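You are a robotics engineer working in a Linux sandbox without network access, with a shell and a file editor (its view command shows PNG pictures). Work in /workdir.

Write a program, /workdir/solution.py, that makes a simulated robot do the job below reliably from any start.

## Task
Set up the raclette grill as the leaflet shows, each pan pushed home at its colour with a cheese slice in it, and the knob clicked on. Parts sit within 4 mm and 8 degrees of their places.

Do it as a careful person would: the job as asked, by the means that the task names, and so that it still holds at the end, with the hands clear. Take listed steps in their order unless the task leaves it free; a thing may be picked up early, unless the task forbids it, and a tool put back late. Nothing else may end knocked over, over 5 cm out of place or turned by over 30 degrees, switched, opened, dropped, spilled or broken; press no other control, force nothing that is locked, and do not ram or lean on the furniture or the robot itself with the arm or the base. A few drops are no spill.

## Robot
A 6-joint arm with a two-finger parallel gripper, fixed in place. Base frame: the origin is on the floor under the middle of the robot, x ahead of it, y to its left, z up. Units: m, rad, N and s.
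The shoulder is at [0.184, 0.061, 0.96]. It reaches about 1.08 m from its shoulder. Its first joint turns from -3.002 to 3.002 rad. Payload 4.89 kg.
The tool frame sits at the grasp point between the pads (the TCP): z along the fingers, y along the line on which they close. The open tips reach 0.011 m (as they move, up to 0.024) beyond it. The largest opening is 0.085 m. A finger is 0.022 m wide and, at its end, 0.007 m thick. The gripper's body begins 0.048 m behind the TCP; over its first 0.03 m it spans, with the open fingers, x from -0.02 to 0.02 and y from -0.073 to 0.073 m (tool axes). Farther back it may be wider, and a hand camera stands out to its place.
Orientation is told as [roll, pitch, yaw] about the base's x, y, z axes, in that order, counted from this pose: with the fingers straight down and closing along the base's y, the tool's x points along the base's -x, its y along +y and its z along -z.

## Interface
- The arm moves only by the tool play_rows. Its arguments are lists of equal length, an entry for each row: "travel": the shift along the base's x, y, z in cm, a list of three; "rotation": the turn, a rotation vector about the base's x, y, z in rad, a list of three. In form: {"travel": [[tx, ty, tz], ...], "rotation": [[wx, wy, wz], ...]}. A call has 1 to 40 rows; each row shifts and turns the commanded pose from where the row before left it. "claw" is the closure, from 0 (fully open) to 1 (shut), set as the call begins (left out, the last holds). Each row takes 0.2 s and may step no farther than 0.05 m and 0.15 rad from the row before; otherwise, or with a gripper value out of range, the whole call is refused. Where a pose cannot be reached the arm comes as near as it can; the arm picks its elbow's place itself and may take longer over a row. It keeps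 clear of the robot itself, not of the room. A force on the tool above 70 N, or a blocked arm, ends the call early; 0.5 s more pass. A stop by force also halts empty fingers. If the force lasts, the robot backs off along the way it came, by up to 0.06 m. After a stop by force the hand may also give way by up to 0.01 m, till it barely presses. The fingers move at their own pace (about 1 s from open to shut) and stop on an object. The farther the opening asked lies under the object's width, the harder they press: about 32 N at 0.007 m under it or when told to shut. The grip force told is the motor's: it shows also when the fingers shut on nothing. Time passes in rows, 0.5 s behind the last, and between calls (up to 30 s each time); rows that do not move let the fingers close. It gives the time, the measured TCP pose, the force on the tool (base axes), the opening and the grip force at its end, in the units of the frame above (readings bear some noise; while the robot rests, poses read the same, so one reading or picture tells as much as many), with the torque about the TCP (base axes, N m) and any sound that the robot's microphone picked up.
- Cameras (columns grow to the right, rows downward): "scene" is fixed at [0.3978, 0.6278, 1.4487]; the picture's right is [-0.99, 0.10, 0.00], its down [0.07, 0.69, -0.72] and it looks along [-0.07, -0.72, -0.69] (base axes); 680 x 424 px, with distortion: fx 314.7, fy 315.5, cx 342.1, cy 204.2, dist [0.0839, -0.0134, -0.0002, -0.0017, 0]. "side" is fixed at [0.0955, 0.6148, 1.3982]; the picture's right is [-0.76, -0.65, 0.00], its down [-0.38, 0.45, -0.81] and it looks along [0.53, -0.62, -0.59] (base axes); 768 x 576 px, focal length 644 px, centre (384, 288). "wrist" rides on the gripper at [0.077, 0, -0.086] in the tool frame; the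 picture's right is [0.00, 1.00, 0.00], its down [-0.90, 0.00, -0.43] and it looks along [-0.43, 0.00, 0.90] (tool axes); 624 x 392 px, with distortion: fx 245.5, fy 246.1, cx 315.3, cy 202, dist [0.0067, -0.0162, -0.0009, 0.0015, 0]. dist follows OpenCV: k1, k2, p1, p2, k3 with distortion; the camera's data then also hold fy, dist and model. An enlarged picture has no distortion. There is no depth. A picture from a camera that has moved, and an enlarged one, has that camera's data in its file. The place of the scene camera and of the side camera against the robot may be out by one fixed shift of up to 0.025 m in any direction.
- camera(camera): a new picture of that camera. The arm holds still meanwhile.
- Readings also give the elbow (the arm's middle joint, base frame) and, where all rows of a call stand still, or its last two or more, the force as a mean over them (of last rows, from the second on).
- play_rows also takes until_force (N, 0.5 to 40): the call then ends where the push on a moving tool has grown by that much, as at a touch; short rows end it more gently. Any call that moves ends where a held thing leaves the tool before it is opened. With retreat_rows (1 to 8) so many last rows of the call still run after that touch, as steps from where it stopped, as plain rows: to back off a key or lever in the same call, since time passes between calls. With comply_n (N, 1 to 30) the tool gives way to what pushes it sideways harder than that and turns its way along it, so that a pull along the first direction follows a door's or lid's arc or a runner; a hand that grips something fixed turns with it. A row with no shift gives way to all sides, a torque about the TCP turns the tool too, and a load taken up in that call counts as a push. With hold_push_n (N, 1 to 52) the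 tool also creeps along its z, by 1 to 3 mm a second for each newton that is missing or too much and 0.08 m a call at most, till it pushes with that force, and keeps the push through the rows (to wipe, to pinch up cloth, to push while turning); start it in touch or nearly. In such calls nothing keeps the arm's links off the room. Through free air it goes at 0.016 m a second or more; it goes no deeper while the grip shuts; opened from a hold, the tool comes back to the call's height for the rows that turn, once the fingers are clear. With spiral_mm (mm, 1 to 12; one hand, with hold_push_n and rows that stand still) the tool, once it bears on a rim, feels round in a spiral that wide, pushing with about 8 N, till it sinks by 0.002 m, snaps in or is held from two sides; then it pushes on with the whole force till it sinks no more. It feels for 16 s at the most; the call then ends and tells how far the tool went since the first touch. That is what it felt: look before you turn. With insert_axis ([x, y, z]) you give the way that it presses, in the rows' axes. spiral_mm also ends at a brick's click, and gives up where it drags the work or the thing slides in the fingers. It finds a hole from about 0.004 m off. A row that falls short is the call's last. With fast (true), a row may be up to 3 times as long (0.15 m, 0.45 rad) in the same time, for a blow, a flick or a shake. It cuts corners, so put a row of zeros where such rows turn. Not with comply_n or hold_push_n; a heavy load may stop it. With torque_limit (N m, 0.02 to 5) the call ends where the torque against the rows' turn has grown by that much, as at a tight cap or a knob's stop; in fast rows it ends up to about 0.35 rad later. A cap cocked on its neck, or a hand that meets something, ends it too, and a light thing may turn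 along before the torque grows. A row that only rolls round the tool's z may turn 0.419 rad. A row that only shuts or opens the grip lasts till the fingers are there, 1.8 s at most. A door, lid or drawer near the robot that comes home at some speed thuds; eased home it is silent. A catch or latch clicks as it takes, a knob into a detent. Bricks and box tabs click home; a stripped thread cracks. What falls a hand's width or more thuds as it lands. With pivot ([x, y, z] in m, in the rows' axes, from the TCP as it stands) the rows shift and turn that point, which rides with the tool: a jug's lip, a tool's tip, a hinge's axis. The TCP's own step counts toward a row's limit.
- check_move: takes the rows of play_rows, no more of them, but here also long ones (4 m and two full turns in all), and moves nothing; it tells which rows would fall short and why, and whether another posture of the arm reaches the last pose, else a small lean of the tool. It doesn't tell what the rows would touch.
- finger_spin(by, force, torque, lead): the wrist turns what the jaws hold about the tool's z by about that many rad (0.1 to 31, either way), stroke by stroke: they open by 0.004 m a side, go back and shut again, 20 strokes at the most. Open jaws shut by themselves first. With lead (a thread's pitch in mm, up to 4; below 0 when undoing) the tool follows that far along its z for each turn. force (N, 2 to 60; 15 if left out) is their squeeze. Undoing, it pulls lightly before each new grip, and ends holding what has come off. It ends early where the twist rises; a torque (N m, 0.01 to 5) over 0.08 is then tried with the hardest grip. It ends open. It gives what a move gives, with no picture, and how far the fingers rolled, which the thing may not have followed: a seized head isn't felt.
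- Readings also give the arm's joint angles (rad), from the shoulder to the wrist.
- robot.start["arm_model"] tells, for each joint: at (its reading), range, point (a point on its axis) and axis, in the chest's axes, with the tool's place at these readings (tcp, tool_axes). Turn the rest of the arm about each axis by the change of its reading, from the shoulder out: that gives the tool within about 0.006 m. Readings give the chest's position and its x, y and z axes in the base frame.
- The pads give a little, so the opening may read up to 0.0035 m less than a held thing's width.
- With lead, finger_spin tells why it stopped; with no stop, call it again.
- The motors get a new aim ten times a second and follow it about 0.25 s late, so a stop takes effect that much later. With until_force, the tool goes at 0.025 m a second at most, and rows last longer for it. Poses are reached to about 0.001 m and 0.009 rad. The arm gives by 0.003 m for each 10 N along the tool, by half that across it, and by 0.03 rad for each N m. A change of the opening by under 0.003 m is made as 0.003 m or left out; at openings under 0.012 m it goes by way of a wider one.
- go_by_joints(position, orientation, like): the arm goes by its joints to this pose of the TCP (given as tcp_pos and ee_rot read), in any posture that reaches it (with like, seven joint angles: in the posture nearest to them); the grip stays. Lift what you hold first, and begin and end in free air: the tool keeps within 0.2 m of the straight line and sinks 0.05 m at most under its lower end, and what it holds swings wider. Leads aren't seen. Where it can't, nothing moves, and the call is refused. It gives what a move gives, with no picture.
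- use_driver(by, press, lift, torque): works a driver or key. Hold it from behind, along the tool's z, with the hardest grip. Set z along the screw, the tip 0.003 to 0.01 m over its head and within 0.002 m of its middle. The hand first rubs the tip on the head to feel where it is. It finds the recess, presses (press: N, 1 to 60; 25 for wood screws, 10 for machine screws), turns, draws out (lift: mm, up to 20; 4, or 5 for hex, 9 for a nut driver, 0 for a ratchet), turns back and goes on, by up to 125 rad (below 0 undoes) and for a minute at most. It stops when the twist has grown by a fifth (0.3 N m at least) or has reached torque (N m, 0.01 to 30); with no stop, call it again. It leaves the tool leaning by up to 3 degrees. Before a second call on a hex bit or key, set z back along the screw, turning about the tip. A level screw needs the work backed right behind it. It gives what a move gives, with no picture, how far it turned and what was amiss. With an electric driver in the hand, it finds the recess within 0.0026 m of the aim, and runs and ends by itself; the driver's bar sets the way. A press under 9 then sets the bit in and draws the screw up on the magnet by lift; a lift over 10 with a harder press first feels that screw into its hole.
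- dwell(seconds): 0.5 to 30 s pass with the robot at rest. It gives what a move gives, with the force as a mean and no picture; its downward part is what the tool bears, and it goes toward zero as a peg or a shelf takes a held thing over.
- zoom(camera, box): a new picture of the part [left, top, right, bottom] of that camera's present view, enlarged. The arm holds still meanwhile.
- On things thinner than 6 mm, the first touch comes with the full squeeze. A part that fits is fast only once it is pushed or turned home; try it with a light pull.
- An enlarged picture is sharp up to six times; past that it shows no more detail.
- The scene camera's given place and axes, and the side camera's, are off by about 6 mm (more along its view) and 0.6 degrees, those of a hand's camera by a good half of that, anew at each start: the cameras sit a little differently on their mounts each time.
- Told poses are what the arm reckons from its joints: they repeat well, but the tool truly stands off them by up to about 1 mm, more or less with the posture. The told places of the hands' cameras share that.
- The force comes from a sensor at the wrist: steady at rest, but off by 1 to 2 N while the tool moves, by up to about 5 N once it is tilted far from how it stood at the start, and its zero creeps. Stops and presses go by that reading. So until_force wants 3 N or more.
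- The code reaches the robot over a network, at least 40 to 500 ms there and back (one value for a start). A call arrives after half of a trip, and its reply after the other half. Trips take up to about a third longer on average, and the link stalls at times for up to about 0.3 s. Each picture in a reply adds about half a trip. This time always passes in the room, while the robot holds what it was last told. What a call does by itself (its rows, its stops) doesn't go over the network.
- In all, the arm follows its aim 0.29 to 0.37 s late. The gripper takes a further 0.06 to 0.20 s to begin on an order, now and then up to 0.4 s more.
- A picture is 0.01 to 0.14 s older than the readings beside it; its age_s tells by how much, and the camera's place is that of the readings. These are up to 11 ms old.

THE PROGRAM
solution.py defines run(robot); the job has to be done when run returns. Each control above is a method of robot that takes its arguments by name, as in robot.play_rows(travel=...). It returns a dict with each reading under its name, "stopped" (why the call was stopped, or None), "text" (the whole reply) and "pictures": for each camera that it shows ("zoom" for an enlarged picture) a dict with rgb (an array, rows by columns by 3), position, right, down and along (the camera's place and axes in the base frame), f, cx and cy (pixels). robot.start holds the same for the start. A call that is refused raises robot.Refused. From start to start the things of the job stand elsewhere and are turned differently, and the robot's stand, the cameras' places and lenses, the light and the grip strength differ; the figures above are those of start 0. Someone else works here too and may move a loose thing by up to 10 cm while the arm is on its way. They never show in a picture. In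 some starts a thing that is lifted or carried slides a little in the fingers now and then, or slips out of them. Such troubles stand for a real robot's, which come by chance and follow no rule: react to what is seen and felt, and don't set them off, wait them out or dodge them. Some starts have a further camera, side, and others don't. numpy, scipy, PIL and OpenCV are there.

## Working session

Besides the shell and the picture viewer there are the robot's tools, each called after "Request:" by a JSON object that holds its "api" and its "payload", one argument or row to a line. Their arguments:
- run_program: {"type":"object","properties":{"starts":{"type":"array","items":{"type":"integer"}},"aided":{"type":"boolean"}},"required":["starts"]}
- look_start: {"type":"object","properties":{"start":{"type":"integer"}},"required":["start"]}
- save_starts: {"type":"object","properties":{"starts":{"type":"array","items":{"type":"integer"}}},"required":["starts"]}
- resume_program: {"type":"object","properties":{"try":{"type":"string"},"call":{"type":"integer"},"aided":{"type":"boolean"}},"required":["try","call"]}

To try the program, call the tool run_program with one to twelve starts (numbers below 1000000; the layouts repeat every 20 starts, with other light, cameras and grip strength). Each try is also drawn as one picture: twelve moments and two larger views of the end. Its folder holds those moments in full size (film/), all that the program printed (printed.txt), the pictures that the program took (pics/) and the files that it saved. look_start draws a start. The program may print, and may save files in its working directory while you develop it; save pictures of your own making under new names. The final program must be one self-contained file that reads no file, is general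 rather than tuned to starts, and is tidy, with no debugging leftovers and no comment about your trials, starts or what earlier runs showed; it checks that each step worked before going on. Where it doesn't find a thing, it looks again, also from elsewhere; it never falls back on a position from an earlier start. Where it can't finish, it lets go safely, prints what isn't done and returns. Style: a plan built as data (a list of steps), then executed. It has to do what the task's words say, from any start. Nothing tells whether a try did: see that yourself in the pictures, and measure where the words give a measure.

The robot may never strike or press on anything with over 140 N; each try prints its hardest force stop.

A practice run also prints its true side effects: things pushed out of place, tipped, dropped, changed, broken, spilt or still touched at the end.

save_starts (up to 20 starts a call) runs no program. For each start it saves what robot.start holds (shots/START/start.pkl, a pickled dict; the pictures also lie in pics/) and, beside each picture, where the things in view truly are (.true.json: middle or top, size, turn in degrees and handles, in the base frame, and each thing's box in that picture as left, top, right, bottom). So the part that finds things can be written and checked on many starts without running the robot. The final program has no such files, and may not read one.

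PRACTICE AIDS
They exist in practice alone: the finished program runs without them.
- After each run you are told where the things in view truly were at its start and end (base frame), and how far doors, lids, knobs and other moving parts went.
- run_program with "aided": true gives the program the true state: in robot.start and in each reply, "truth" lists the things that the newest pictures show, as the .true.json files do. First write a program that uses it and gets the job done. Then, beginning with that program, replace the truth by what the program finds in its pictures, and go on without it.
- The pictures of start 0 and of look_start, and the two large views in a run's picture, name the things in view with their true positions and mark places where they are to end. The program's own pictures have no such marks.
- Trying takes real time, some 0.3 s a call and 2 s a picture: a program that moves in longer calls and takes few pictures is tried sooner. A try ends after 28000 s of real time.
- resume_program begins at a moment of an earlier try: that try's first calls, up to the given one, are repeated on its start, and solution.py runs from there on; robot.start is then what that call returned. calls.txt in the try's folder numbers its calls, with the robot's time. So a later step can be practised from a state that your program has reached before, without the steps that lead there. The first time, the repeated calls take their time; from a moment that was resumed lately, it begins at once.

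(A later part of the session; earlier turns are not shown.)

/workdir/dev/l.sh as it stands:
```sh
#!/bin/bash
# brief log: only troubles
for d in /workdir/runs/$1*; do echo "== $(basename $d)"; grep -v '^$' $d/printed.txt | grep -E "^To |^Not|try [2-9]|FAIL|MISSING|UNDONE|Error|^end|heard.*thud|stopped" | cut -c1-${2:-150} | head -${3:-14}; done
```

View /workdir/runs/025_start61/film.png

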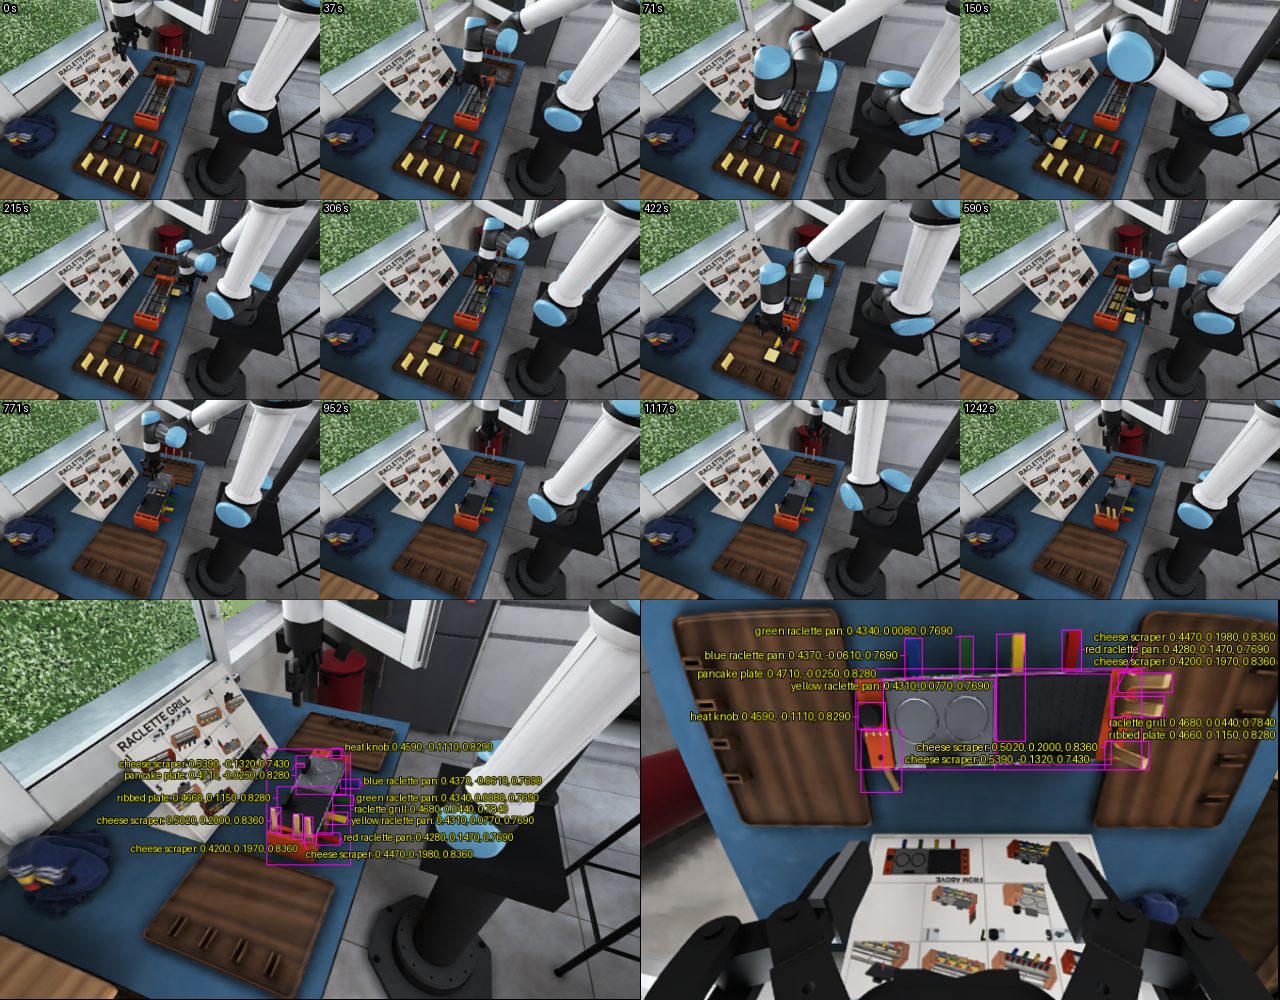

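```bash
cd /workdir; grep -v '^$' runs/025_start61/printed.txt | sed -n '/scraper 2 in its slot try 1/,/scraper 3 in/p' | cut -c1-230; dev/l.sh 025 170 10
```

```text
[920s] stand scraper 2 in its slot try 1
    choose 0 pick [ 449. -373.  862.  -90.    0.    0.] put [475. 199. 896.   2.   0.  -0.] 16
    fit take scraper v[81] sup 0.82 d [ 1.2 -0.3  0. ] [0. 0. 0.] 
    weight 0.7 op 6.9 g 32.0
      ! 949s heard: thud
      ! 949s stopped stopped in row 19: the held thing left the tool; the commanded pose is now the measured one [ 461.6 -101.3 1046.7]
To stand scraper 2 in its slot: it slipped out of the fingers.
    UNDONE [ -24.2 -299.2  151. ] [  0.2  -0.2 -48.2]
[955s] stand scraper 2 in its slot try 2
    fit study grill v[82, 83] sup 0.78 d [ 0.  -0.3 -0. ] [0.  0.  0.1] 
    FAIL study scraper v[84, 85] sup 0.03(max 0.06) d [0. 0. 0.] [-0.  0. -0.] 
    FAIL study scraper v[86, 87] sup 0.03(max 0.08) d [0. 0. 0.] [-0.  0. -0.] 
    candidates scraper v[88, 89] [(0.68, [486.0, -153.0, 744.0], 90), (0.31, [563.0, -116.0, 744.0], 90), (0.31, [615.0, -96.0, 744.0], 90)] truth []
    fit study scraper v[90, 91] sup 0.74 d [0.4 0.5 0.1] [ 0.  -0.   0.5] 
    no way {('pick', False): 96} [ 539. -133.  744.] [-0. -0.  1.] [0.9 0.4 0. ]
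To stand scraper 2 in its slot: there is no way to grip the scraper.
    UNDONE [  -1.1 -352.4  -36.1] [-77.4  54.8 -54.8]
[1025s] stand scraper 2 in its slot try 3
    fit study grill v[92, 93] sup 0.82 d [ 0.   0.1 -0. ] [0. 0. 0.] 
    no way {('pick', False): 96} [ 539. -133.  744.] [-0. -0.  1.] [0.9 0.4 0. ]
To stand scraper 2 in its slot: there is no way to grip the scraper.
    UNDONE [  -1.1 -352.6  -36.1] [-77.4  54.8 -54.8]
[1039s] stand scraper 2 in its slot try 4
    fit study grill v[94, 95] sup 0.84 d [ 0.1  0.1 -0. ] [ 0.  0. -0.] 
    no way {('pick', False): 96} [ 539. -133.  744.] [-0. -0.  1.] [0.9 0.4 0. ]
To stand scraper 2 in its slot: there is no way to grip the scraper.
    UNDONE [  -1.3 -352.7  -36. ] [-77.4  54.8 -54.8]
[1053s] stand scraper 2 in its slot try 5
    fit study grill v[96, 97] sup 0.80 d [-0.1  0.2 -0. ] [ 0.   0.  -0.1] 
    no way {('pick', False): 96} [ 539. -133.  744.] [-0. -0.  1.] [0.9 0.4 0. ]
To stand scraper 2 in its slot: there is no way to grip the scraper.
    UNDONE [  -1.  -352.9  -36. ] [-77.4  54.7 -54.8]
[1067s] stand scraper 2 in its slot try 6
    fit study grill v[98, 99] sup 0.81 d [-0.  -0.5 -0. ] [0.  0.  0.1] 
    no way {('pick', False): 96} [ 539. -133.  744.] [-0. -0.  1.] [0.9 0.4 0. ]
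To stand scraper 2 in its slot: there is no way to grip the scraper.
    UNDONE [  -1.2 -352.4  -36. ] [-77.4  54.8 -54.8]
[1081s] stand scraper 2 in its slot try 7
    fit study grill v[100, 101] sup 0.84 d [-0.   0.2 -0. ] [ 0.  0. -0.] 
    no way {('pick', False): 96} [ 539. -133.  744.] [-0. -0.  1.] [0.9 0.4 0. ]
To stand scraper 2 in its slot: there is no way to grip the scraper.
    UNDONE [  -1.1 -352.7  -36. ] [-77.4  54.8 -54.8]
[1095s] stand scraper 3 in its slot try 1
== 025_start60
      ! 796s stopped stopped in row 5: it sank and bears again, or is held from two sides; the commanded pose is now the measured one [ 583.5 -164.3  852.2]
end 1063.5 cpu 64.880805531 
== 025_start61
      ! 387s stopped stopped in row 1: the held thing left the tool; the commanded pose is now the measured one [522.6 447.  800.1]
    UNDONE [ 0.8 -3.8 -0. ] [0.  0.  0.1]
[625s] push the red pan home try 2
      ! 846s stopped stopped in row 5: it sank and bears again, or is held from two sides; the commanded pose is now the measured one [ 458.4 -111.3  852.2]
      ! 949s heard: thud
      ! 949s stopped stopped in row 19: the held thing left the tool; the commanded pose is now the measured one [ 461.6 -101.3 1046.7]
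To stand scraper 2 in its slot: it slipped out of the fingers.
    UNDONE [ -24.2 -299.2  151. ] [  0.2  -0.2 -48.2]
[955s] stand scraper 2 in its slot try 2
    FAIL study scraper v[84, 85] sup 0.03(max 0.06) d [0. 0. 0.] [-0.  0. -0.] 
== 025_start62
      ! 827s stopped stopped in row 5: it sank and bears again, or is held from two sides; the commanded pose is now the measured one [467.8  -8.6 852.2]
end 1110.1 cpu 71.461050994 
== 025_start63
      ! 768s stopped stopped in row 5: it sank and bears again, or is held from two sides; the commanded pose is now the measured one [ 486.8 -114.9  852.5]
end 1031.2 cpu 62.864727184 
== 025_start64
      ! 795s stopped stopped in row 5: it sank and bears again, or is held from two sides; the commanded pose is now the measured one [ 614.8 -107.8  851.8]
[1061s] set the ribbed plate on try 2
end 1081.6 cpu 66.134211292 
== 025_start65
To lay a slice in the blue pan: there is no clear way.
    UNDONE [-220.2   86.6   21. ] [  0.2 -90.    0.2]
[135s] lay a slice in the blue pan try 2
      ! 809s stopped stopped in row 5: it sank and bears again, or is held from two sides; the commanded pose is now the measured one [631.4 -56.9 852.1]
end 1069.7 cpu 71.517708282 
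== 025_start66
      ! 201s stopped stopped in row 6: the held thing left the tool; the commanded pose is now the measured one [816.9 276.3 805.1]
To push the blue pan home: it slipped out of the fingers.
    UNDONE [-382.6  180.6   16.1] [-0.1  0.1 89.2]
[207s] lay a slice in the blue pan try 2
    FAIL study blue v[26, 27] sup 0.08(max 0.33) d [0. 0. 0.] [0. 0. 0.] 
    FAIL study blue v[28, 29] sup 0.09(max 0.44) d [0. 0. 0.] [0. 0. 0.] 
[274s] push the blue pan home try 2
      ! 917s stopped stopped in row 5: it sank and bears again, or is held from two sides; the commanded pose is now the measured one [ 662.9 -112.2  852.9]
end 1190.8 cpu 86.759492417 
== 025_start67
[242s] lay a slice in the blue pan try 2
To lay a slice in the blue pan: there is no clear way.
    UNDONE [-0.1 -2.5  0. ] [-0.  -0.  -0.2]
[249s] lay a slice in the blue pan try 3
To lay a slice in the blue pan: there is no clear way.
[271s] push the blue pan home try 2
      ! 300s stopped stopped in row 1: the held thing left the tool; the commanded pose is now the measured one [501.7 583.  799.7]
    UNDONE [-0.9 -2.2  0. ] [ 0. -0. -0.]
[335s] lay a slice in the green pan try 2
      ! 475s stopped stopped in row 1: the held thing left the tool; the commanded pose is now the measured one [571.3 583.4 799.6]
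== 025_start68
      ! 835s stopped stopped in row 5: it sank and bears again, or is held from two sides; the commanded pose is now the measured one [552.4  40.6 852.6]
end 1120.6 cpu 82.989302564 
== 025_start69
      ! 861s stopped stopped in row 5: it sank and bears again, or is held from two sides; the commanded pose is now the measured one [ 487.6 -115.1  852.3]
end 1150.3 cpu 68.93190014 
== 025_start70
      ! 274s stopped stopped in row 1: the held thing left the tool; the commanded pose is now the measured one [553.5 446.9 799.7]
      ! 356s stopped stopped in row 25: the held thing left the tool; the commanded pose is now the measured one [394.7 140.3 835.2]
To push the green pan home: it slipped out of the fingers.
    UNDONE [-128.7 -103.6   46.7] [ 0.1 -0.  -0.1]
[362s] lay a slice in the green pan try 2
    FAIL study green v[37, 38] sup 0.05(max 0.22) d [0. 0. 0.] [-0.  0.  0.] 
    FAIL study green v[39, 40] sup 0.07(max 0.24) d [0. 0. 0.] [-0.  0.  0.] 
[487s] push the green pan home try 2
      ! 586s stopped stopped in row 1: the held thing left the tool; the commanded pose is now the measured one [623.  447.1 801.2]
To click the knob on: the fingers missed the knob.
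== 025_start71
      ! 774s stopped stopped in row 5: it sank and bears again, or is held from two sides; the commanded pose is now the measured one [638.1 -65.  852.7]
end 1039.3 cpu 70.339108748 
```

```bash
cd /workdir; cat src/20_shapes.py; cat dev/off.py
```

```text
# ---------------------------------------------------------------- the kit and the hand
# Each part's frame lies under its middle. The grill's x points to its knob, its y to its back.

LANES = (-103.5, -34.5, 34.5, 103.5)
SLOTS = [(-155, y) for y in (40.5, 13.5, -13.5, -40.5)]
SHAFT = (155, -14.8)
PAN_COLOURS = ("red", "yellow", "green", "blue")
BOWL = 35.3

GRILL = [
    block("orange", (138, 172), (-56, 56), (4, 79), edge=2),
    block("orange", (-172, -138), (-56, 56), (4, 79)),
    block(None, (-138, 138), (-56, 56), (4, 20)),
    *[block(None, (-138, 138), about(side * 50, 12), (66, 74)) for side in (-1, 1)],
    *[block(None, (-138, 138), about(side * 55, 2), (74, 77)) for side in (-1, 1)],
    block(None, (-138, 138), (33, 56), (20, 36)),
    block(None, (-138, 138), about(-15.5, 6), (57, 63)),
    block(None, (-138, 138), about(15.5, 6), (57, 63)),
    block(None, (-1.5, 1.5), (-53, 53), (70, 77)),
    block("line", about(SHAFT[0], 5.5), about(SHAFT[1], 5.5), (79, 88)),
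    *[block("line", about(x, 10.3), about(y, 24), (79, 79.1)) for x, y in SLOTS],
]


def pan(colour):
    return [block(colour, about(0, 16.3), (-67, -6.2), (5, 18), edge=2.7),
            Hollow("grey", block(None, about(0, 63.4), about(BOWL, 63.4), (0, 12.3), corner=6, edge=3).points),
            block(None, (-6.5, 6.5), (-7, 4), (8, 12)),
            *[block(None, about(side, 1), about(BOWL, 54), (3, 11.3)) for side in (-30, 30)],
            *[block(None, about(0, 54), about(BOWL + side, 1), (3, 11.3)) for side in (-30, 30)]]


def cheese(width):
    return [block("cream", about(0, width), (-25, 25), (0, 8), edge=1.4)]


PLATE = [block("grey", (-67, 67), (-52, 52), (0, 4.1)),
         block("black", (-22, 22), about(45, 12), (4.1, 27.4), edge=2)]
RIBBED = PLATE + [block("line", about(14.15 * i, 2.6), (-45.4, 33), (4.1, 5.3)) for i in range(-4, 5)]
PANCAKE = PLATE + [Hollow("line", lathed((radius, 4.4), (radius, 4.5)) + (x, -6.1, 0))
                   for x in (-32.1, 32.1) for radius in (26.5, 28.9)]
SLICE = cheese(50)
KNOB = [Solid("grey", lathed((13.2, 0), (13.7, 4), (13.7, 17.5), (12.2, 20)))]
SCRAPER = [block("wood", about(0, 12.1), about(0, 7.3), (57, 112), edge=2.2),
           Solid("wood", [(i * x, j * y, z) for i in (-1, 1) for j in (-1, 1)
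                           for x, y, z in ((10.2, 1.5, 0), (10.2, 2.5, 14), (10.2, 2.5, 48), (5.5, 2.5, 59.5))])]
TRAY = [block("tray", about(0, 331), about(0, 246), (7, 14), corner=20),
        block(None, about(0, 331), about(0, 246), (0, 6))]
TRAY_RIMS = [block(None, about(side * 161, 9), about(0, 246), (0, 14)) for side in (-1, 1)] + [
    block(None, about(0, 331), about(side * 118.5, 9), (0, 14)) for side in (-1, 1)]
SLICE_HOLDER = [block(None, (-21, 21), (-25, -13), about(4, 22))]
SCRAPER_HOLDER = [block(None, (-15, 15), (-8, 8), (0, 24))]
ROOM = [block(None, (-800, 800), (-260, 600), (-40, 0)),  # the table, and where the leaflet leans
        Solid(None, [(x, y, z) for x in (-215, 215) for y, z in ((172, 0), (272, 320), (450, 0), (450, 320))])]


def fingertip(opening):
    """How far the fingertips reach beyond the tool frame."""
    return np.sqrt(57.15 ** 2 - (opening / 2 - 6) ** 2) - 32.7


@lru_cache(maxsize=64)
def fingers(opening):
    """Bounds of the two fingers and their links in the tool frame."""
    tip, half = fingertip(opening), opening / 2

    def piece(side, *sections):
        return Solid(None, [(x, side * y, z) for z, width, ys in sections for x in (-width, width) for y in ys])

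    return [solid for side in (-1, 1) for solid in (
        piece(side, (tip, 9, (half, half + 7)), (tip - 7, 11, (half, half + 13)), (tip - 38, 13.5, (half, half + 16))),
        piece(side, (tip - 30, 13.5, (half + 3, half + 14)), (tip - 44, 13.5, (half, half + 31)),
              (-45, 20, (half / 2, half / 5 + 64)), (-100, 20, (0, 66))))]


HAND = [block(None, (-38, 38), (-38, 38), (-240, -85), corner=20), block(None, (-55, -33), (-25, 25), (-130, -83))]
CAMERA = [block(None, (64, 95), (-25, 25), (-125, -82))]


from t import *
import json
class Stub:
    class Refused(Exception): pass
    def __init__(s,st): s.start=st
    def check_move(s,**k): return {'text':'every row is in reach'}
def world(n):
    st=pickle.load(open(f'/workdir/shots/{n}/start.pkl','rb')); T={}
    for f in glob.glob(f'/workdir/shots/{n}/pics/*.true.json'):
        for t in json.load(open(f))['things']: T[(t['name'],tuple(t['centre']))]=t
    items=sorted([true_pose(t) for t in T.values()],key=lambda i:i[2][0,3])
    sc=Scene(Arm(Stub(st))); G=[p for k,_,p in items if k=='grill'][0]; sc.grill.set(G); sc.table=G
    P={k:p for k,_,p in items}
    sc.trays=[shift(*((spot(P['red'])+spot(P['blue']))/2+[0,34,-6])),shift(*(np.mean([spot(p) for k,_,p in items if k=='scraper'],0)+[20,88,-6]))]; sc.trays[1][0,3]=sc.trays[0][0,3]
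    sc.table=shift(*np.mean(sc.trays,0)[:2,3],740)@turn(z=-90)
    plan=make_plan(sc.grill,PAN_COLOURS); sc.parts=[s.part for s in plan]
    left=list(items)
    for part in sc.parts:
        i=[j for j,(k,_,p) in enumerate(left) if k in part.name]
        if not i: print('no',part.name); continue
        p=left.pop(i[0])[2]; part.set(p); part.doubtful=False
        if part.kind.holder: sc.holders.append((part.kind.holder,p))
    return sc,plan
def gaps(body,pose,obs):
    r=[(round(b.at(pose).gap(o),1),i,o.middle.round().tolist()) for i,b in enumerate(body) for o in obs]; return sorted(r)[:3]
if __name__=='__main__':
  for n in sys.argv[1:]:
    sc,plan=world(int(n)); w=Worker(sc); out=[]
    for step in plan:
        if not step.part.known: continue
        try:
            g,tw,e,sp=w.choose(step); out.append(f"{step.part.kind.grasps.index(g)}{'' if sp==16 else '*'}")
            if len(sys.argv)==2: print(step.words,g,bearing(step.part.pose@tw@g.tool).round(),bearing(step.goal@e@g.tool).round(),sp)
        except Trouble as t:
            print(step.words,t); k=step.part.kind; g=k.grasps[0]
            tw=min(k.twins,key=lambda tw:slant(-(step.part.pose@tw@g.tool)[:3,2])+abs(bearing(step.part.pose@tw@g.tool)[3])/10)
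            print('  pick',bearing(step.part.pose@tw@g.tool).round(),gaps(sc.arm.body(g.width+16),step.part.pose@tw@g.tool,sc.obstacles()))
            for e in k.endings: print('  put',bearing(step.goal@e@g.tool).round(),gaps(sc.arm.body(g.width+6),step.goal@e@g.tool,sc.obstacles([step.part])))
        step.part.set(step.goal,step.base)
    print(n,' '.join(out))
```

```bash
cd /workdir; p(){ grep -v '^$' runs/025_start$1/printed.txt | sed -n "$2" | cut -c1-190; }; echo 65; p 65 '17,26p'; echo 67; p 67 '17,52p'; echo 70; p 70 '/click the knob on try 1/,/scraper 1 in/p'
```

```text
65
  stock cheese slice [0.86, 0] [544. 497. 771.] 90 
  stock cheese slice [0.86, 0] [614. 497. 771.] 90 
  stock cheese slice [0.85, 0] [684. 497. 771.] 90 
  stock cheese slice [0.8, 0] [754. 497. 771.] 90 
  stock scraper [0, 0.73] [ 544. -325.  802.] 90 
  stock scraper [0, 0.72] [ 600. -324.  802.] 90 
  stock scraper [0, 0.68] [ 655. -324.  802.] 90 
  stock scraper [0, 0.67] [ 712. -323.  802.] 90 
  stock knob [0, 0.67] [ 773. -320.  756.] 0 
[80s] lay a slice in the blue pan try 1
67
  stock cheese slice [0.83, 0] [442. 583. 770.] 90 
  stock cheese slice [0.81, 0] [512. 583. 770.] 90 
  stock cheese slice [0.81, 0] [582. 583. 770.] 90 
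  stock cheese slice [0.8, 0] [651. 583. 770.] 90 
  stock scraper [0, 0.73] [ 444. -241.  801.] 92 
  stock scraper [0, 0.72] [ 500. -239.  801.] 92 
  stock scraper [0, 0.7] [ 556. -237.  801.] 92 
  stock scraper [0, 0.68] [ 612. -234.  801.] 92 
  stock knob [0, 0.47] [ 677. -244.  755.] 4 
[85s] lay a slice in the blue pan try 1
    choose 0 pick [431. 583. 800.   0.  -0. -30.] put [665. 515. 787.  90.  -0.  35.] 16
    fit take slice v[16] sup 0.84 d [ 0.2  0.7 -0. ] [-0.  -0.   0.2] 
    weight 0.4 op 45.5 g 1.4
    fit holds slice v[17] sup 0.89 d [ 0.1  0.  -0.7] [ 0.  -0.3 -0. ] 
    fit carry blue v[18] sup 0.88 d [-0.1 -0.4  0. ] [-0.  -0.   0.1] 
    fit study blue v[19, 20] sup 0.76 d [0.1 0.2 0. ] [ 0.  -0.   0.1] 
    fit study slice v[19, 20] sup 0.77 d [-0.1 -1.8  0. ] [ 0.  -0.  -0.3] 
    DONE [-0.1 -1.8  0. ] [ 0.  -0.  -0.3]
[168s] push the blue pan home try 1
    fit study grill v[21, 22] sup 0.73 d [ 0.3 -0.  -0. ] [-0.   0.  -0.1] 
    choose 0 pick [665. 412. 774.  90.  -0.  14.] put [469.  86. 788.  -0.   0.  14.] 16
    fit take blue v[23] sup 0.87 d [-0.2 -0.5 -0. ] [-0. -0. -0.] 
    weight 1.1 op 15.9 g 44.0
    fit carry grill v[24] sup 0.80 d [0. 0. 0.] [-0.  0.  0.] 
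    move 1/4N free short [-0.4  0.5 -0.2] F [-0.5, -0.2, -0.5] op 15.9 g 44.0
    fit study grill v[25, 26] sup 0.75 d [ 0.   0.2 -0. ] [0. 0. 0.] 
    fit study blue v[25, 26] sup 0.69->0.70#8 d [ 1.1 -0.3  0.5] [ 0.2 -0.   0. ] 
    fit study slice v[25, 26] sup 0.64->0.65#5 d [-0.7  0.   0. ] [ 0.  -0.   0.1] 
    DONE [0.3 1.1 0.5] [0.  0.2 0. ]
[242s] lay a slice in the blue pan try 2
    drag []
To lay a slice in the blue pan: there is no clear way.
    UNDONE [-0.1 -2.5  0. ] [-0.  -0.  -0.2]
[249s] lay a slice in the blue pan try 3
    fit study grill v[27, 28] sup 0.73 d [ 0.1  0.1 -0. ] [ 0. -0.  0.] 
    fit study blue v[27, 28] sup 0.68->0.68#3 d [-0.1  0.1 -0. ] [ 0.  -0.  -0.1] 
70
[979s] click the knob on try 1
    choose 0 pick [ 723. -370.  779.    1.    0.   -0.] put [ 565. -111.  852.   -1.    0.    0.] 16
    fit take knob v[84] sup 0.60 d [ 0.2 -0.1  0. ] [0. 0. 0.] 
To click the knob on: the fingers missed the knob.
    UNDONE [257.2 160.7 -72.9] [-0.  -0.   1.7]
[1002s] click the knob on try 2
    fit study grill v[85, 86] sup 0.79 d [ 0.2  0.2 -0. ] [-0. -0. -0.] 
    FAIL study knob v[87, 88] sup 0.01(max 0.06) d [0. 0. 0.] [ 0. -0. -0.] 
    FAIL study knob v[89, 90] sup 0.01(max 0.06) d [0. 0. 0.] [ 0. -0. -0.] 
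[1076s] mount [-0.6 -3.3 -0.4] [ 0.  -0.1 -0.1] grill [581.4  44.1 739.7] -90.6 trays [(array([599., 362., 740.]), np.float64(0.1)), (array([ 599., -282.,  740.]), np.float64(-0.1))]
  stock scraper [0, 0.72] [ 493. -373.  802.] 90 
  stock scraper [0, 0.7] [ 549. -373.  802.] 90 
  stock scraper [0, 0.69] [ 605. -373.  802.] 90 
  stock scraper [0, 0.65] [ 662. -373.  802.] 90 
  stock knob [0, 0.69] [ 698. -321.  756.] -1 
    choose 0 pick [ 698. -321.  779.   -1.    0.    0.] put [ 565. -111.  852.   -1.    0.   -0.] 16
    fit take knob v[96] sup 0.63 d [0.2 0.  0. ] [-0.  0. -0.] 
    weight 1.4 op 27.2 g 35.9
    fit carry grill v[97] sup 0.81 d [ 0.  -0.3 -0. ] [ 0. -0.  0.] 
      ! 1128s heard: snap
      ! 1128s stopped stopped in row 5: it sank and bears again, or is held from two sides; the commanded pose is now the measured one [ 565.  -111.8  852.1]
    click True [ 0.2 -1.  -8. ] 8.8s F [-1.1, 0.1, 1.9] the tool went since the first touch: [0.0001, -0.0008, -0.001]
    fit study grill v[98, 99] sup 0.80 d [-0.2  0.1 -0. ] [0.  0.  0.1] 
    fit study knob v[98, 99] sup 0.62 d [ 0.  -0.2  0. ] [ 0. -0. -0.] 
    DONE [0.2 0.  0. ] [ 0.  0. -0.]
[1144s] stand scraper 1 in its slot try 1
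```

```bash
cd /workdir; p(){ grep -v '^$' runs/025_start$1/printed.txt | sed -n "$2" | cut -c1-190; }; echo 65; p 65 '27,42p'; echo 67; p 67 '53,80p'; echo 66; p 66 '/push the blue pan home try 1/,/green pan try 1/p' | grep -v stock; echo 70;  p 70 '/push the green pan home try 1/,/yellow pan try 1/p' | grep -v stock
```

```text
65
    choose 0 pick [533. 497. 800.  -0.  -0. -30.] put [768. 429. 787.  90.  -0.  35.] 16
    fit take slice v[16] sup 0.75 d [0.2 0.6 0. ] [-0.  0. -0.] 
    weight 0.4 op 45.6 g 1.5
To lay a slice in the blue pan: there is no clear way.
    fit holds slice v[17] sup 0.71->0.82#1 d [0.1 0.8 2.2] [-0.  -3.6  0. ] 
    move 2/3N TOUCH short [-0.5  0.6 11.1] F [-0.2, -2.1, 1.2] op 45.6 g 1.8
    UNDONE [-220.2   86.6   21. ] [  0.2 -90.    0.2]
[135s] lay a slice in the blue pan try 2
    fit study blue v[18, 19] sup 0.68->0.68#2 d [0.  0.6 0. ] [-0.  -0.   0.1] 
    fit study slice v[20, 21] sup 0.85 d [-0.8 -0.6  0. ] [-0.   0.   0.2] 
    choose 0 pick [533. 497. 800.   0.  -0. -30.] put [768. 429. 787.  90.  -0.  35.] 16
    fit take slice v[22] sup 0.74 d [0.5 0.  0. ] [-0.   0.  -0.1] 
    weight 0.9 op 45.6 g 1.6
    fit holds slice v[23] sup 0.87 d [ 0.3  0.8 -0.3] [-0.  -0.1 -0. ] 
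    fit carry blue v[24] sup 0.80 d [-0.5 -0.7 -0. ] [-0. -0.  0.] 
    fit study blue v[25, 26] sup 0.71 d [-0.1  0.4  0. ] [ 0. -0.  0.] 
67
    drag []
To lay a slice in the blue pan: there is no clear way.
    DONE [-0.1 -2.5  0. ] [-0.  -0.  -0.2]
[271s] push the blue pan home try 2
    fit study grill v[29, 30] sup 0.74 d [-0.3 -0.  -0. ] [-0.  0. -0.] 
    fit study blue v[29, 30] sup 0.65->0.65#8 d [ 0.2 -0.2 -0. ] [-0.2 -0.2 -0.3] 
    DONE [0.4 1.2 0.5] [ 0.2 -0.  -0.4]
[284s] lay a slice in the green pan try 1
    choose 0 pick [501. 583. 800.   0.  -0. -30.] put [606. 496. 787.  -0.  -0.  35.] 16
    fit take slice v[31] sup 0.84 d [0.4 0.7 0. ] [-0.   0.   0.1] 
      ! 300s stopped stopped in row 1: the held thing left the tool; the commanded pose is now the measured one [501.7 583.  799.7]
    weight -0.1 op 45.1 g 1.3
    fit holds slice v[32] sup 0.94 d [ 0.1  0.  -0.9] [ 0.  -0.4 -0. ] 
    fit carry green v[33] sup 0.89 d [-0.7  0.1 -0. ] [0.  0.  0.3] 
    fit study green v[34, 35] sup 0.74 d [0.3 0.5 0. ] [ 0.  -0.   0.1] 
    fit study slice v[34, 35] sup 0.55->0.69#3 d [-0.9 -2.2  0. ] [ 0. -0. -0.] 
    UNDONE [-0.9 -2.2  0. ] [ 0. -0. -0.]
[335s] lay a slice in the green pan try 2
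    move 1/5N free short [-0.3 -0.8 -0.1] F [-0.2, -1.2, 3.8] op 14.1 g 0.1
    drag [1.5, 1.4, 1.7, 1.3, 2.6, 2.6, 3.5, 3.8]
    fit study green v[36, 37] sup 0.70->0.72#1 d [0.5 0.3 0. ] [ 0.  -0.   0.3] 
    fit study slice v[36, 37] sup 0.68 d [-0.2 -0.6  0. ] [ 0.  -0.  -0.2] 
    DONE [-0.2 -0.6  0. ] [ 0.  -0.  -0.2]
[382s] push the green pan home try 1
    fit study grill v[38, 39] sup 0.74 d [ 0.1 -0.1  0. ] [-0.  0. -0.] 
    choose 0 pick [587. 413. 774.  90.  -0.  14.] put [469. 155. 788.  -0.   0.  14.] 16
    fit take green v[40] sup 0.86 d [-0.4 -0.7 -0. ] [-0.  -0.  -0.1] 
    weight 1.2 op 15.9 g 43.8
66
[168s] push the blue pan home try 1
    fit study grill v[21, 22] sup 0.74 d [ 0.   0.2 -0. ] [ 0.   0.  -0.1] 
    choose 0 pick [817. 276. 775.  90.  -0.  14.] put [593. -61. 789.   1.   0.  14.] 16
    fit take blue v[23] sup 0.84 d [-0.2  0.2  0. ] [0.  0.  0.4] 
    weight 2.0 op 16.0 g 38.5
      ! 201s stopped stopped in row 6: the held thing left the tool; the commanded pose is now the measured one [816.9 276.3 805.1]
    weight 0.5 op 0.0 g 31.6
To push the blue pan home: it slipped out of the fingers.
    UNDONE [-382.6  180.6   16.1] [-0.1  0.1 89.2]
[207s] lay a slice in the blue pan try 2
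    fit study grill v[24, 25] sup 0.72 d [-0.1 -0.1 -0. ] [0. 0. 0.] 
    FAIL study blue v[26, 27] sup 0.08(max 0.33) d [0. 0. 0.] [0. 0. 0.] 
    FAIL study blue v[28, 29] sup 0.09(max 0.44) d [0. 0. 0.] [0. 0. 0.] 
    candidates blue pan v[30, 31] [(0.71, [817.0, 323.0, 746.0], 0), (0.71, [817.0, 323.0, 746.0], 0), (0.41, [817.0, 317.0, 746.0], 0)] truth []
    fit study blue v[32, 33] sup 0.66 d [-0.1  0.1  0.2] [ 0.  -0.   0.2] 
    fit study slice v[32, 33] sup 0.65->0.67#8 d [0.5 0.3 0.2] [-0.3 -0.1 -0. ] 
    DONE [0.2 1.3 0.2] [-0.3 -0.1 -0.1]
[274s] push the blue pan home try 2
    fit study grill v[34, 35] sup 0.74 d [-0.1  0.1  0. ] [ 0. -0. -0.] 
    choose 0 pick [817. 274. 775.  90.  -0.  14.] put [593. -61. 789.   1.   0.  14.] 16
    fit take blue v[36] sup 0.86 d [-0.3  0.4  0. ] [ 0.  -0.   0.3] 
    weight 0.6 op 16.0 g 38.4
    fit carry grill v[37] sup 0.80 d [0. 0. 0.] [-0.  0. -0.] 
    move 1/4N free short [-0.2  0.3 -0.1] F [-0.2, 0.0, -0.3] op 16.0 g 39.2
    fit study grill v[38, 39] sup 0.67->0.68#1 d [ 0.2 -0.7 -0. ] [0.  0.  0.2] 
    fit study blue v[38, 39] sup 0.59->0.62#7 d [-0.7  1.4  0.5] [-0.4 -1.2 -0.5] 
    fit study slice v[38, 39] sup 0.64->0.76#9 d [-0.9  0.8 -1.2] [-0.1  0.5  0. ] 
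    DONE [-1.4 -0.5  0.5] [ 1.2 -0.4 -0.5]
[352s] lay a slice in the green pan try 1
70
[313s] push the green pan home try 1
    fit study grill v[32, 33] sup 0.75 d [-0.2  0.4 -0. ] [ 0.   0.  -0.1] 
    choose 0 pick [638. 275. 775.  90.  -0.  14.] put [497.  10. 788.  -1.   0.  14.] 16
    fit take green v[34] sup 0.86 d [-0.2  0.8  0. ] [ 0.  -0.   0.2] 
    weight 0.5 op 16.0 g 35.8
      ! 356s stopped stopped in row 25: the held thing left the tool; the commanded pose is now the measured one [394.7 140.3 835.2]
To push the green pan home: it slipped out of the fingers.
    UNDONE [-128.7 -103.6   46.7] [ 0.1 -0.  -0.1]
[362s] lay a slice in the green pan try 2
    fit study grill v[35, 36] sup 0.78 d [-0.1 -0.2 -0. ] [-0. -0.  0.] 
    FAIL study green v[37, 38] sup 0.05(max 0.22) d [0. 0. 0.] [-0.  0.  0.] 
    FAIL study green v[39, 40] sup 0.07(max 0.24) d [0. 0. 0.] [-0.  0.  0.] 
    candidates green pan v[41, 42] [(0.76, [437.0, 201.0, 740.0], 0), (0.76, [437.0, 201.0, 740.0], 0), (0.76, [438.0, 201.0, 740.0], 0)] truth []
    fit study green v[43, 44] sup 0.75 d [-0.4  0.1  0.4] [ 0.  -0.  -0.1] 
    fit study slice v[43, 44] sup 0.73->0.81#6 d [-2.  -0.5  0.3] [ 0.7  0.8 -1.8] 
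    move 1/5N free short [-0.7  0.4 -0.2] F [-1.2, -1.0, 3.8] op 14.4 g 0.3
    drag [0.4, 0.4, 0.7, 1.0, 0.9, 0.8, 0.8, 1.0, 1.1, 2.4, 2.1, 3.2]
    fit study green v[45, 46] sup 0.78 d [ 0.  -0.2  0. ] [-0. -0.  0.] 
    fit study slice v[45, 46] sup 0.67->0.69#6 d [-0.2  0.2 -0.1] [ 0.8  0.1 -1.1] 
    DONE [-0.2 -0.3 -0.1] [-0.1  0.8 -1.1]
[487s] push the green pan home try 2
    fit study grill v[47, 48] sup 0.75 d [ 0.1  0.1 -0. ] [-0.  0. -0.] 
    choose 0 pick [388. 201. 769.   0.   0.  14.] put [497.  10. 788.  -1.   0.  14.] 16
    fit take green v[49] sup 0.83 d [0.1 0.1 0. ] [-0.  -0.   0.1] 
    weight 1.2 op 16.0 g 36.2
    fit carry grill v[50] sup 0.80 d [0. 0. 0.] [0. 0. 0.] 
    move 1/4N free short [-0.1  0.3  0.4] F [-0.7, 0.1, 0.7] op 16.0 g 35.5
    fit study grill v[51, 52] sup 0.74 d [ 0.1  0.1 -0. ] [ 0. -0.  0.] 
    fit study green v[51, 52] sup 0.56->0.59#6 d [-0.3  0.4  0.5] [ 0.1  0.2 -0.3] 
    fit study slice v[51, 52] sup 0.66->0.69#9 d [-0.4  0.2  0.4] [-0.5 -0.  -0.1] 
    DONE [-0.4 -0.4  0.5] [-0.2  0.1 -0.3]
[564s] lay a slice in the yellow pan try 1
```

```bash
cd /workdir; cat dev/x5.py dev/x6.py dev/ed.py dev/d.sh; cat src/30_vision.py
```

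```text
# experiment: forced drops
_D['cap'] = 4000
_X = dict(rng=None, seen={})
DROPS = ('pan', 'plate', 'scraper')
_travel = Scene.travel
def _tr(self, *targets):
    load = [p for p in self.parts if p.base is self.arm]
    if _X['rng'] is None:
        _X['rng'] = r = np.random.default_rng(int(self.arm.lens['rgb'].sum())); _X['at'] = dict(slice=[r.integers(4)], pan=[r.integers(4)], plate=[r.integers(2)], knob=[0], scraper=r.permutation(4)[:2])
    if load and _sys._getframe(1).f_code.co_name == 'carry':
        k = load[0].name.split()[-1]; L = _X['seen'].setdefault(k, [])
        if load[0] not in L:
            L.append(load[0])
            if k in DROPS and len(L)-1 in _X['at'][k]:
                way = next(filter(None, map(self.route, targets))); st = path([self.arm.pose]+way, 25, 6); n = _X['rng'].integers(1, len(st))
                self.arm.read(self.arm.robot.play_rows(**rows(([self.arm.pose]+st[:n])[:41]))); op = self.arm.opening
                self.arm.grip(op+8); self.arm.grip(op if k == 'slice' else 0)
                print('    DROP', load[0].name, n, '/', len(st), load[0].middle.round())
                if not self.arm.still_holds(): raise Trouble('it slipped out of the fingers')
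    return _travel(self, *targets)
Scene.travel = _tr

# experiment: drag slices
_mp = make_plan
def make_plan(g, c): return _mp(g, c)[:8:2]
Scene.inspect = lambda s: None
_X = dict(n=0)
_carry = Worker.carry
def _cr(self, step):
    s = step.seat; _X['n'] += 1; step.seat = s @ shift(2.5*(-1)**_X['n'], 2.5*(-1)**(_X['n']//2))
    try: _carry(self, step)
    finally: step.seat = s
Worker.carry = _cr
_drag = Worker.drag
def _dg(self, step):
    global PRESS
    PRESS = [1, 1.5, 2, 2.7][_X['n']-1]; self.arm.rest(); print('    DRAG', PRESS, _D['F']); _drag(self, step)
Worker.drag = _dg
_m2 = Arm.move
def _mm(self, *p, **k):
    ok = _m2(self, *p, **k)
    if k.get('stride', 9) <= 1: self.rest(); print('      rest F', _D['F'])
    return ok
Arm.move = _mm
_run2 = run
def make_plan(g, c):
    P = _mp(g, c)[:8]
    for s in P[1::2]: s.tries = 99
    return P
PLAINEST_FIRST = ("pan", "slice")
"""ed(old, new): replace once, in whichever source file holds it"""
import glob
def ed(old, new, files=None):
    hits=[p for p in (files or sorted(glob.glob('/workdir/src/*.py'))) if old in open(p).read()]
    assert len(hits)==1 and open(hits[0]).read().count(old)==1, (hits, old[:80])
    s=open(hits[0]).read(); open(hits[0],'w').write(s.replace(old,new))
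#!/bin/bash
for d in /workdir/runs/$1*; do echo "== $(basename $d)"; grep -v '^$' $d/printed.txt | grep -E "DROP|^To |^Not|Error|left the tool|no way \{|  drag" | sed 's/^To //; s/^ *//; s/stopped stopped in row//; s/; the commanded.*//' | grep -v "it slipped\|there is no way to grip" | cut -c1-${2:-150} | awk '{k=substr($0,1,38)} k!=p {print} {p=k}'; done
# ---------------------------------------------------------------- seeing

SHADES = {  # how each material looks, from deep shade to glare
    "grey": "0a0a0a 1a120e 1a1616 2a2616 2a2a2e 3a3a3e 5e626a 868a92 e2daea",
    "tray": "22160e 2a1e16 322622 4a3226 5a3a2a 5a3a2a 563e32 624232 724e3a 6a5246 6e5242 967e72",
    "table": "16222a 2a3e4e 324e62 3a5a72 4e7a96 82ceea",
    "orange": "52261e 662616 5a3a3a 963216 da5a2e e65a26 de662e fa7a36 e27a56 f69642 f6925a faae5e eeaa86 eecebe",
    "red": "be221e ea2e2a ca3e3e de8a8e",
    "yellow": "966e1a eaca2e eeda42 f2f26a f6feb2",
    "green": "2a522a 3e9646 a6deba",
    "blue": "121e3e 224292 3a7aea 668ade a6c2ee",
    "cream": "3a2e16 624a1e 9e8a46 a68e42 f2d26e ded282 f2e6a2 f6feda",
    "wood": "362616 56321a 423a2a 825a32 86623a 926a3e 927246 9a7e52 a6966e f6ba72 eace9a d6d2b6 faeac6 eef2e6",
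}
BACKGROUNDS = ("grey", "tray", "table", "orange")
LOOKALIKES = {"yellow": ("cream", "wood"), "cream": ("yellow", "wood"), "wood": ("cream",),
              "orange": ("red", "yellow", "cream")}
TABLE_TINT = np.array([0.68, 1.02, 1.30])


def colour_tables():
    """For each material, how likely it is against the backgrounds at each colour of a 64 x 64 x 64 cube."""
    def tint(rgb):
        r, g, b = np.log(np.float32(rgb) + 12).T
        glare = np.clip((np.max(rgb, axis=1) - 215) / 40, 0, 1)
        return np.stack([r - g, g - b, (r + g + b) / 15 + 0.2 * glare], axis=1)

    cube = tint(np.indices((64, 64, 64)).reshape(3, -1).T * 4 + 2)
    likeness = {}
    for name, shades in SHADES.items():
        tints = tint([list(bytes.fromhex(shade)) for shade in shades.split()])
        gaps = [norm(cube - one, axis=1) / (0.06 + 0.08 * norm(one[:2])) for one in tints]
        likeness[name] = np.float32(sum((1 + gap ** 2 / 4) ** -4 for gap in gaps)).reshape(64, 64, 64)
    return {name: value / (sum(likeness[other] for other in {name, *BACKGROUNDS}) + 0.01)
            for name, value in likeness.items()}


COLOURS = colour_tables()


def white_balance(rgb):
    """The gains that give the blue table its usual tint."""
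    r, g, b = np.moveaxis(np.float32(rgb), 2, 0)
    table = np.float32(rgb)[(g > 1.2 * r + 5) & (b > 1.05 * g) & (b < 1.6 * g) & (b < 250)]
    if len(table) < 2000:
        return np.ones(3)
    return TABLE_TINT / np.median(table / table.mean(axis=1, keepdims=True), axis=0)


def sample(image, pixels):
    count = pixels.size // 2
    rows = np.resize(np.float32(pixels), (count // 256 + 1, 256, 2))
    values = cv2.remap(image, rows, None, cv2.INTER_LINEAR, borderMode=cv2.BORDER_REPLICATE)
    return values.reshape((-1,) + image.shape[2:])[:count].reshape(pixels.shape[:-1] + image.shape[2:])


def camera_pose(picture):
    pose = shift(*1000 * np.array(picture["position"]))
    pose[:3, :3] = Rotation.from_matrix(np.array([picture[k] for k in ("right", "down", "along")]).T).as_matrix()
    return pose


class View:
    """One undistorted picture of the wrist camera, and the hand as it stood."""

    def __init__(self, picture, tool, opening, mount, gains):
        self.told, self.mount, self.tool, self.opening = camera_pose(picture), mount, tool, opening
        self.focal, self.centre = picture["f"], np.array([picture["cx"], picture["cy"]])
        self.rgb = cv2.GaussianBlur(np.float32(picture["rgb"] * gains).clip(0, 255), (0, 0), 0.8)
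        self.size = np.array(self.rgb.shape[1::-1])
        self.hand = (HAND + fingers(round(opening)), tool)
        self.maps = {}

    @property
    def camera(self):
        return self.told @ self.mount

    def project(self, points):
        local = moved(inv(self.camera), points)
        return self.centre + self.focal * local[..., :2] / np.maximum(local[..., 2:], 1)

    def frames(self, pixels, margin=3):
        return ((pixels > margin) & (pixels < self.size - 1 - margin)).all(axis=-1)

    def map(self, colour):
        """Each pixel's likeness to a colour; "line" is an edge between any two colours."""
        if colour not in self.maps:
            if colour == "line":
                self.maps[colour] = np.zeros(self.rgb.shape[:2], np.float32)
            elif colour == "black":
                self.maps[colour] = self.map("grey") * np.exp(-self.rgb.mean(axis=2) / 90)
            else:
                r, g, b = np.moveaxis(np.uint8(self.rgb) // 4, 2, 0)
                self.maps[colour] = COLOURS[colour][r, g, b]
        return self.maps[colour]

    def blank(self, shape, pose):
        """Takes a known thing's colours out of the picture, lest it be found again as another."""
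        for solid in shape:
            corners = moved(pose, solid.points)
            if solid.colour in SHADES and moved(inv(self.camera), corners)[:, 2].min() > 10:
                ring = cv2.convexHull(np.int32(self.project(corners)))
                for colour in (solid.colour, *LOOKALIKES.get(solid.colour, ())):
                    cv2.fillConvexPoly(self.map(colour), ring, 0)


def outline(view, shape, pose, screens=(), spacing=6.0):
    """Points on the unhidden outline of each solid: (colour, points, outward directions)."""
    eye = spot(view.camera)
    pieces = []
    for solid in shape:
        if solid.colour:
            corners = moved(pose, solid.points)
            pixels = view.project(corners)
            ring = cv2.convexHull(np.float32(pixels), returnPoints=False)[:, 0]
            ring = np.append(ring, ring[0])
            way = np.r_[0, np.cumsum(norm(np.diff(pixels[ring], axis=0), axis=1))]
            stops = np.linspace(0, way[-1], int(np.clip(way[-1] / spacing, 8, 250)), endpoint=False)
            side = np.searchsorted(way, stops, side="right") - 1
            run = corners[ring[side + 1]] - corners[ring[side]]
            points = corners[ring[side]] + run * ((stops - way[side]) / np.diff(way)[side])[:, None]
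            outward = np.cross(run, points - eye)
            pieces.append((solid, points, outward / norm(outward, axis=1)[:, None]))
    owners = np.concatenate([[shape.index(solid)] * len(points) for solid, points, _ in pieces])
    colours = np.array([shape[owner].colour for owner in owners])
    points, outward = (np.vstack([piece[k] for piece in pieces]) for k in (1, 2))
    seen = np.ones(len(points), bool)
    for solids, place in [(shape, pose), *screens]:
        own = solids is shape and place is pose
        local_eye, local = moved(inv(place), eye), moved(inv(place), points + 0.6 * outward)
        rays = (local - local_eye) / norm(local - local_eye, axis=1)[:, None]
        for index, solid in enumerate(solids):
            near = norm(np.cross(rays, solid.middle - local_eye), axis=1) < solid.radius + 2
            near &= seen & ~(own & (owners == index))
            if near.any():
                blends = (colours[near] == solid.colour) & (solid.colour != "line")
                seen[near] = ~solid.hides(local_eye, local[near], -0.2 if own else 1.0,
                                          np.where(blends, 1.1, 1.0)[:, None])
    return colours[seen], points[seen], outward[seen]


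@dataclass
class Edges:
    """What a picture shows along an outline."""
    points: np.ndarray
    outward: np.ndarray
    gap: np.ndarray       # from the outline outward to the edge found
    trust: np.ndarray     # 0 to 1: how sharp that edge is, and how well its colours suit
    fill: np.ndarray      # 0 to 1: how far the solid's colour reaches up to the outline and no farther, if it has one
    noise: np.ndarray

    def weights(self, reach):
        return self.trust / (1 + (self.gap / np.maximum(self.noise, reach / 4)) ** 2) / self.noise ** 2

    def support(self):
        edge = np.minimum(self.trust * 2.5, 1) * np.exp(-(self.gap / self.noise) ** 2 / 8)
        return np.nanmean([edge, self.fill], axis=0)


def find_edges(view, shape, pose, reach, screens=()):
    """The likeliest edge within reach of each point of the outline. Mere lines count only at the least reach."""
    shape = [solid for solid in shape if solid.colour != "line" or reach <= 1]
    colours, points, outward = outline(view, shape, pose, screens)
    framed = view.frames(view.project(points))
    colours, points, outward = colours[framed], points[framed], outward[framed]
    if not len(points):
        return Edges(points, outward, *np.zeros((4, 0)))
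    across = view.project(points + outward) - view.project(points)
    pixel = 1 / norm(across, axis=1)
    side = int(np.clip(0.8 / np.median(pixel), 2, 5))
    span = int(reach / np.median(pixel)) + 2 + side
    steps = np.arange(-span, span + 1)
    path = view.project(points)[:, None] + (across * pixel[:, None])[:, None] * steps[:, None]
    rgb = sample(view.rgb, path)
    around, change = cv2.blur(rgb, (2 * side + 3, 1)) + 15, np.gradient(rgb, axis=1)
    level = around.mean(axis=2)
    shading = change.mean(axis=2) / level
    slope = np.hypot(shading, 1.5 * norm(change - around * shading[..., None], axis=2) / level)
    sharp = slope / (slope + 0.018)
    suits, fill = np.full(slope.shape, 0.5), np.full(len(points), np.nan)
    for colour in set(colours) - {"line"}:
        likeness = sample(view.map(colour), path[colours == colour])
        drop = np.roll(likeness, side, axis=1) - np.roll(likeness, -side, axis=1)
        suits[colours == colour] = np.clip(0.1 * np.roll(likeness, side, axis=1) + drop, 0.02, 1)
        inner, outer = likeness[:, span - side - 1], likeness[:, span + side + 2]
        fill[colours == colour] = inner * (1 - 0.8 * outer)
    peak = (slope >= np.roll(slope, 1, axis=1)) & (slope > np.roll(slope, -1, axis=1))
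    trust = sharp ** 2 * suits * peak * (abs(steps) <= span - side)
    best = np.argmax(trust * np.exp(-(steps / (span - side)) ** 2), axis=1).clip(1, 2 * span - 1)
    rows = np.arange(len(points))
    before, top, after = (slope[rows, best + k] for k in (-1, 0, 1))
    fine = np.clip((after - before) / (2 * (2 * top - before - after) + 1e-6), -0.5, 0.5)
    gap, trust, noise = (steps[best] + fine) * pixel, trust[rows, best], np.hypot(0.25, 0.5 * pixel)
    return Edges(points, outward, gap, trust, fill, noise)


def levers(edges, frame):
    """How each edge point moves outward with a shift and a turn of frame."""
    outward = edges.outward @ frame[:3, :3]
    return np.c_[outward, np.radians(np.cross(moved(inv(frame), edges.points), outward))]


def twist(amounts):
    return shift(*amounts[:3]) @ turn(*amounts[3:])


FINE = (1, 1, 1)  # how far from the outline edges are sought, round by round
REACHES = (5, 4, 3, 2, 1.5, 1, 1)
INDEPENDENT = 0.1  # neighbouring outline points err alike, so each counts for less


def fit(views, shape, pose, spread, frame=None, screens=(), reaches=REACHES, credit=0):
    """Refines a pose, which may be out by spread along and about the axes of frame.

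    Gives the pose and the share of its outline that the pictures bear out; credit is a number
    of further outline points that are taken on trust.
    """
    frame = shift(*spot(pose)) if frame is None else frame
    relative, amounts = inv(frame) @ pose, np.zeros(6)
    stiffness = np.diag(1 / np.maximum(spread, 1e-3) ** 2)
    for reach in reaches:
        normal, pull = stiffness.copy(), -stiffness @ amounts
        for view in views:
            edges = find_edges(view, shape, pose, reach, [view.hand, *screens])
            rows = levers(edges, frame @ shift(*amounts[:3]))
            weighted = rows.T * edges.weights(reach) * INDEPENDENT
            normal, pull = normal + weighted @ rows, pull + weighted @ edges.gap
        amounts = amounts + np.linalg.solve(normal, pull)
        pose = frame @ twist(amounts) @ relative
    support = np.concatenate([find_edges(view, shape, pose, 1, [view.hand, *screens]).support() for view in views])
    return pose, (support.sum() + credit) / (len(support) + credit + 5)


def calibrate(views, grill):
    """Finds how the camera truly sits on the hand, together with the grill's pose."""
    start, amounts = grill, np.zeros(12)
    stiffness = np.diag(1 / np.array([20, 20, 20, 0.01, 0.01, 5] + [3] * 3 + [0.5] * 3) ** 2)
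    for reach in (10, 10, 8, 8, 6, 6) + REACHES:
        normal, pull = stiffness.copy(), -stiffness @ amounts
        for view in views:
            edges = find_edges(view, GRILL, grill, reach, [view.hand])
            rows = np.c_[levers(edges, grill), -levers(edges, view.camera)]
            weighted = rows.T * edges.weights(reach) * INDEPENDENT
            normal, pull = normal + weighted @ rows, pull + weighted @ edges.gap
        amounts = amounts + np.linalg.solve(normal, pull)
        grill = start @ twist(amounts[:6])
        for view in views:
            view.mount = twist(amounts[6:])
    return views[0].mount, grill


def rough_poses(view, shape, rests, ground, grain):
    """Poses on the ground points, the likeliest first, at which the shape's colours fill its outline."""
    shape = [solid for solid in shape if solid.colour in (*SHADES, None)]
    coloured = [solid for solid in shape if solid.colour]
    pixel = np.median(norm(ground - spot(view.camera), axis=1)) / view.focal
    maps = {solid.colour: cv2.GaussianBlur(view.map(solid.colour), (0, 0), 0.4 * grain / pixel) for solid in coloured}
    found = []
    for rest in rests:
        likely = ground
        for solid in coloured:
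            pixels = view.project(likely + moved(rest, solid.middle))
            likely = likely[view.frames(pixels) & (sample(maps[solid.colour], pixels) > 0.2)]
        tiles = likely[:, :2] // (15 * grain) @ [1000, 1]
        for tile in np.unique(tiles):
            places = likely[tiles == tile]
            middle = places.mean(axis=0)
            colours, points, outward = outline(view, shape, shift(*middle) @ rest, (), 2 * grain / pixel)
            scores = np.zeros(len(places))
            for colour in set(colours):
                rim, step = points[colours == colour] - middle, 0.8 * grain * outward[colours == colour]
                inner, outer = (view.project(places[:, None] + rim + k * step) for k in (-1, 1))
                contrast = sample(maps[colour], inner) - sample(maps[colour], outer)
                scores += (contrast * view.frames(outer, 0)).sum(axis=1) / (len(colours) + 5)
            found.append((scores.max(), shift(*places[scores.argmax()]) @ rest))
    return [pose for score, pose in sorted(found, key=lambda item: -item[0]) if score > 0.1]
```

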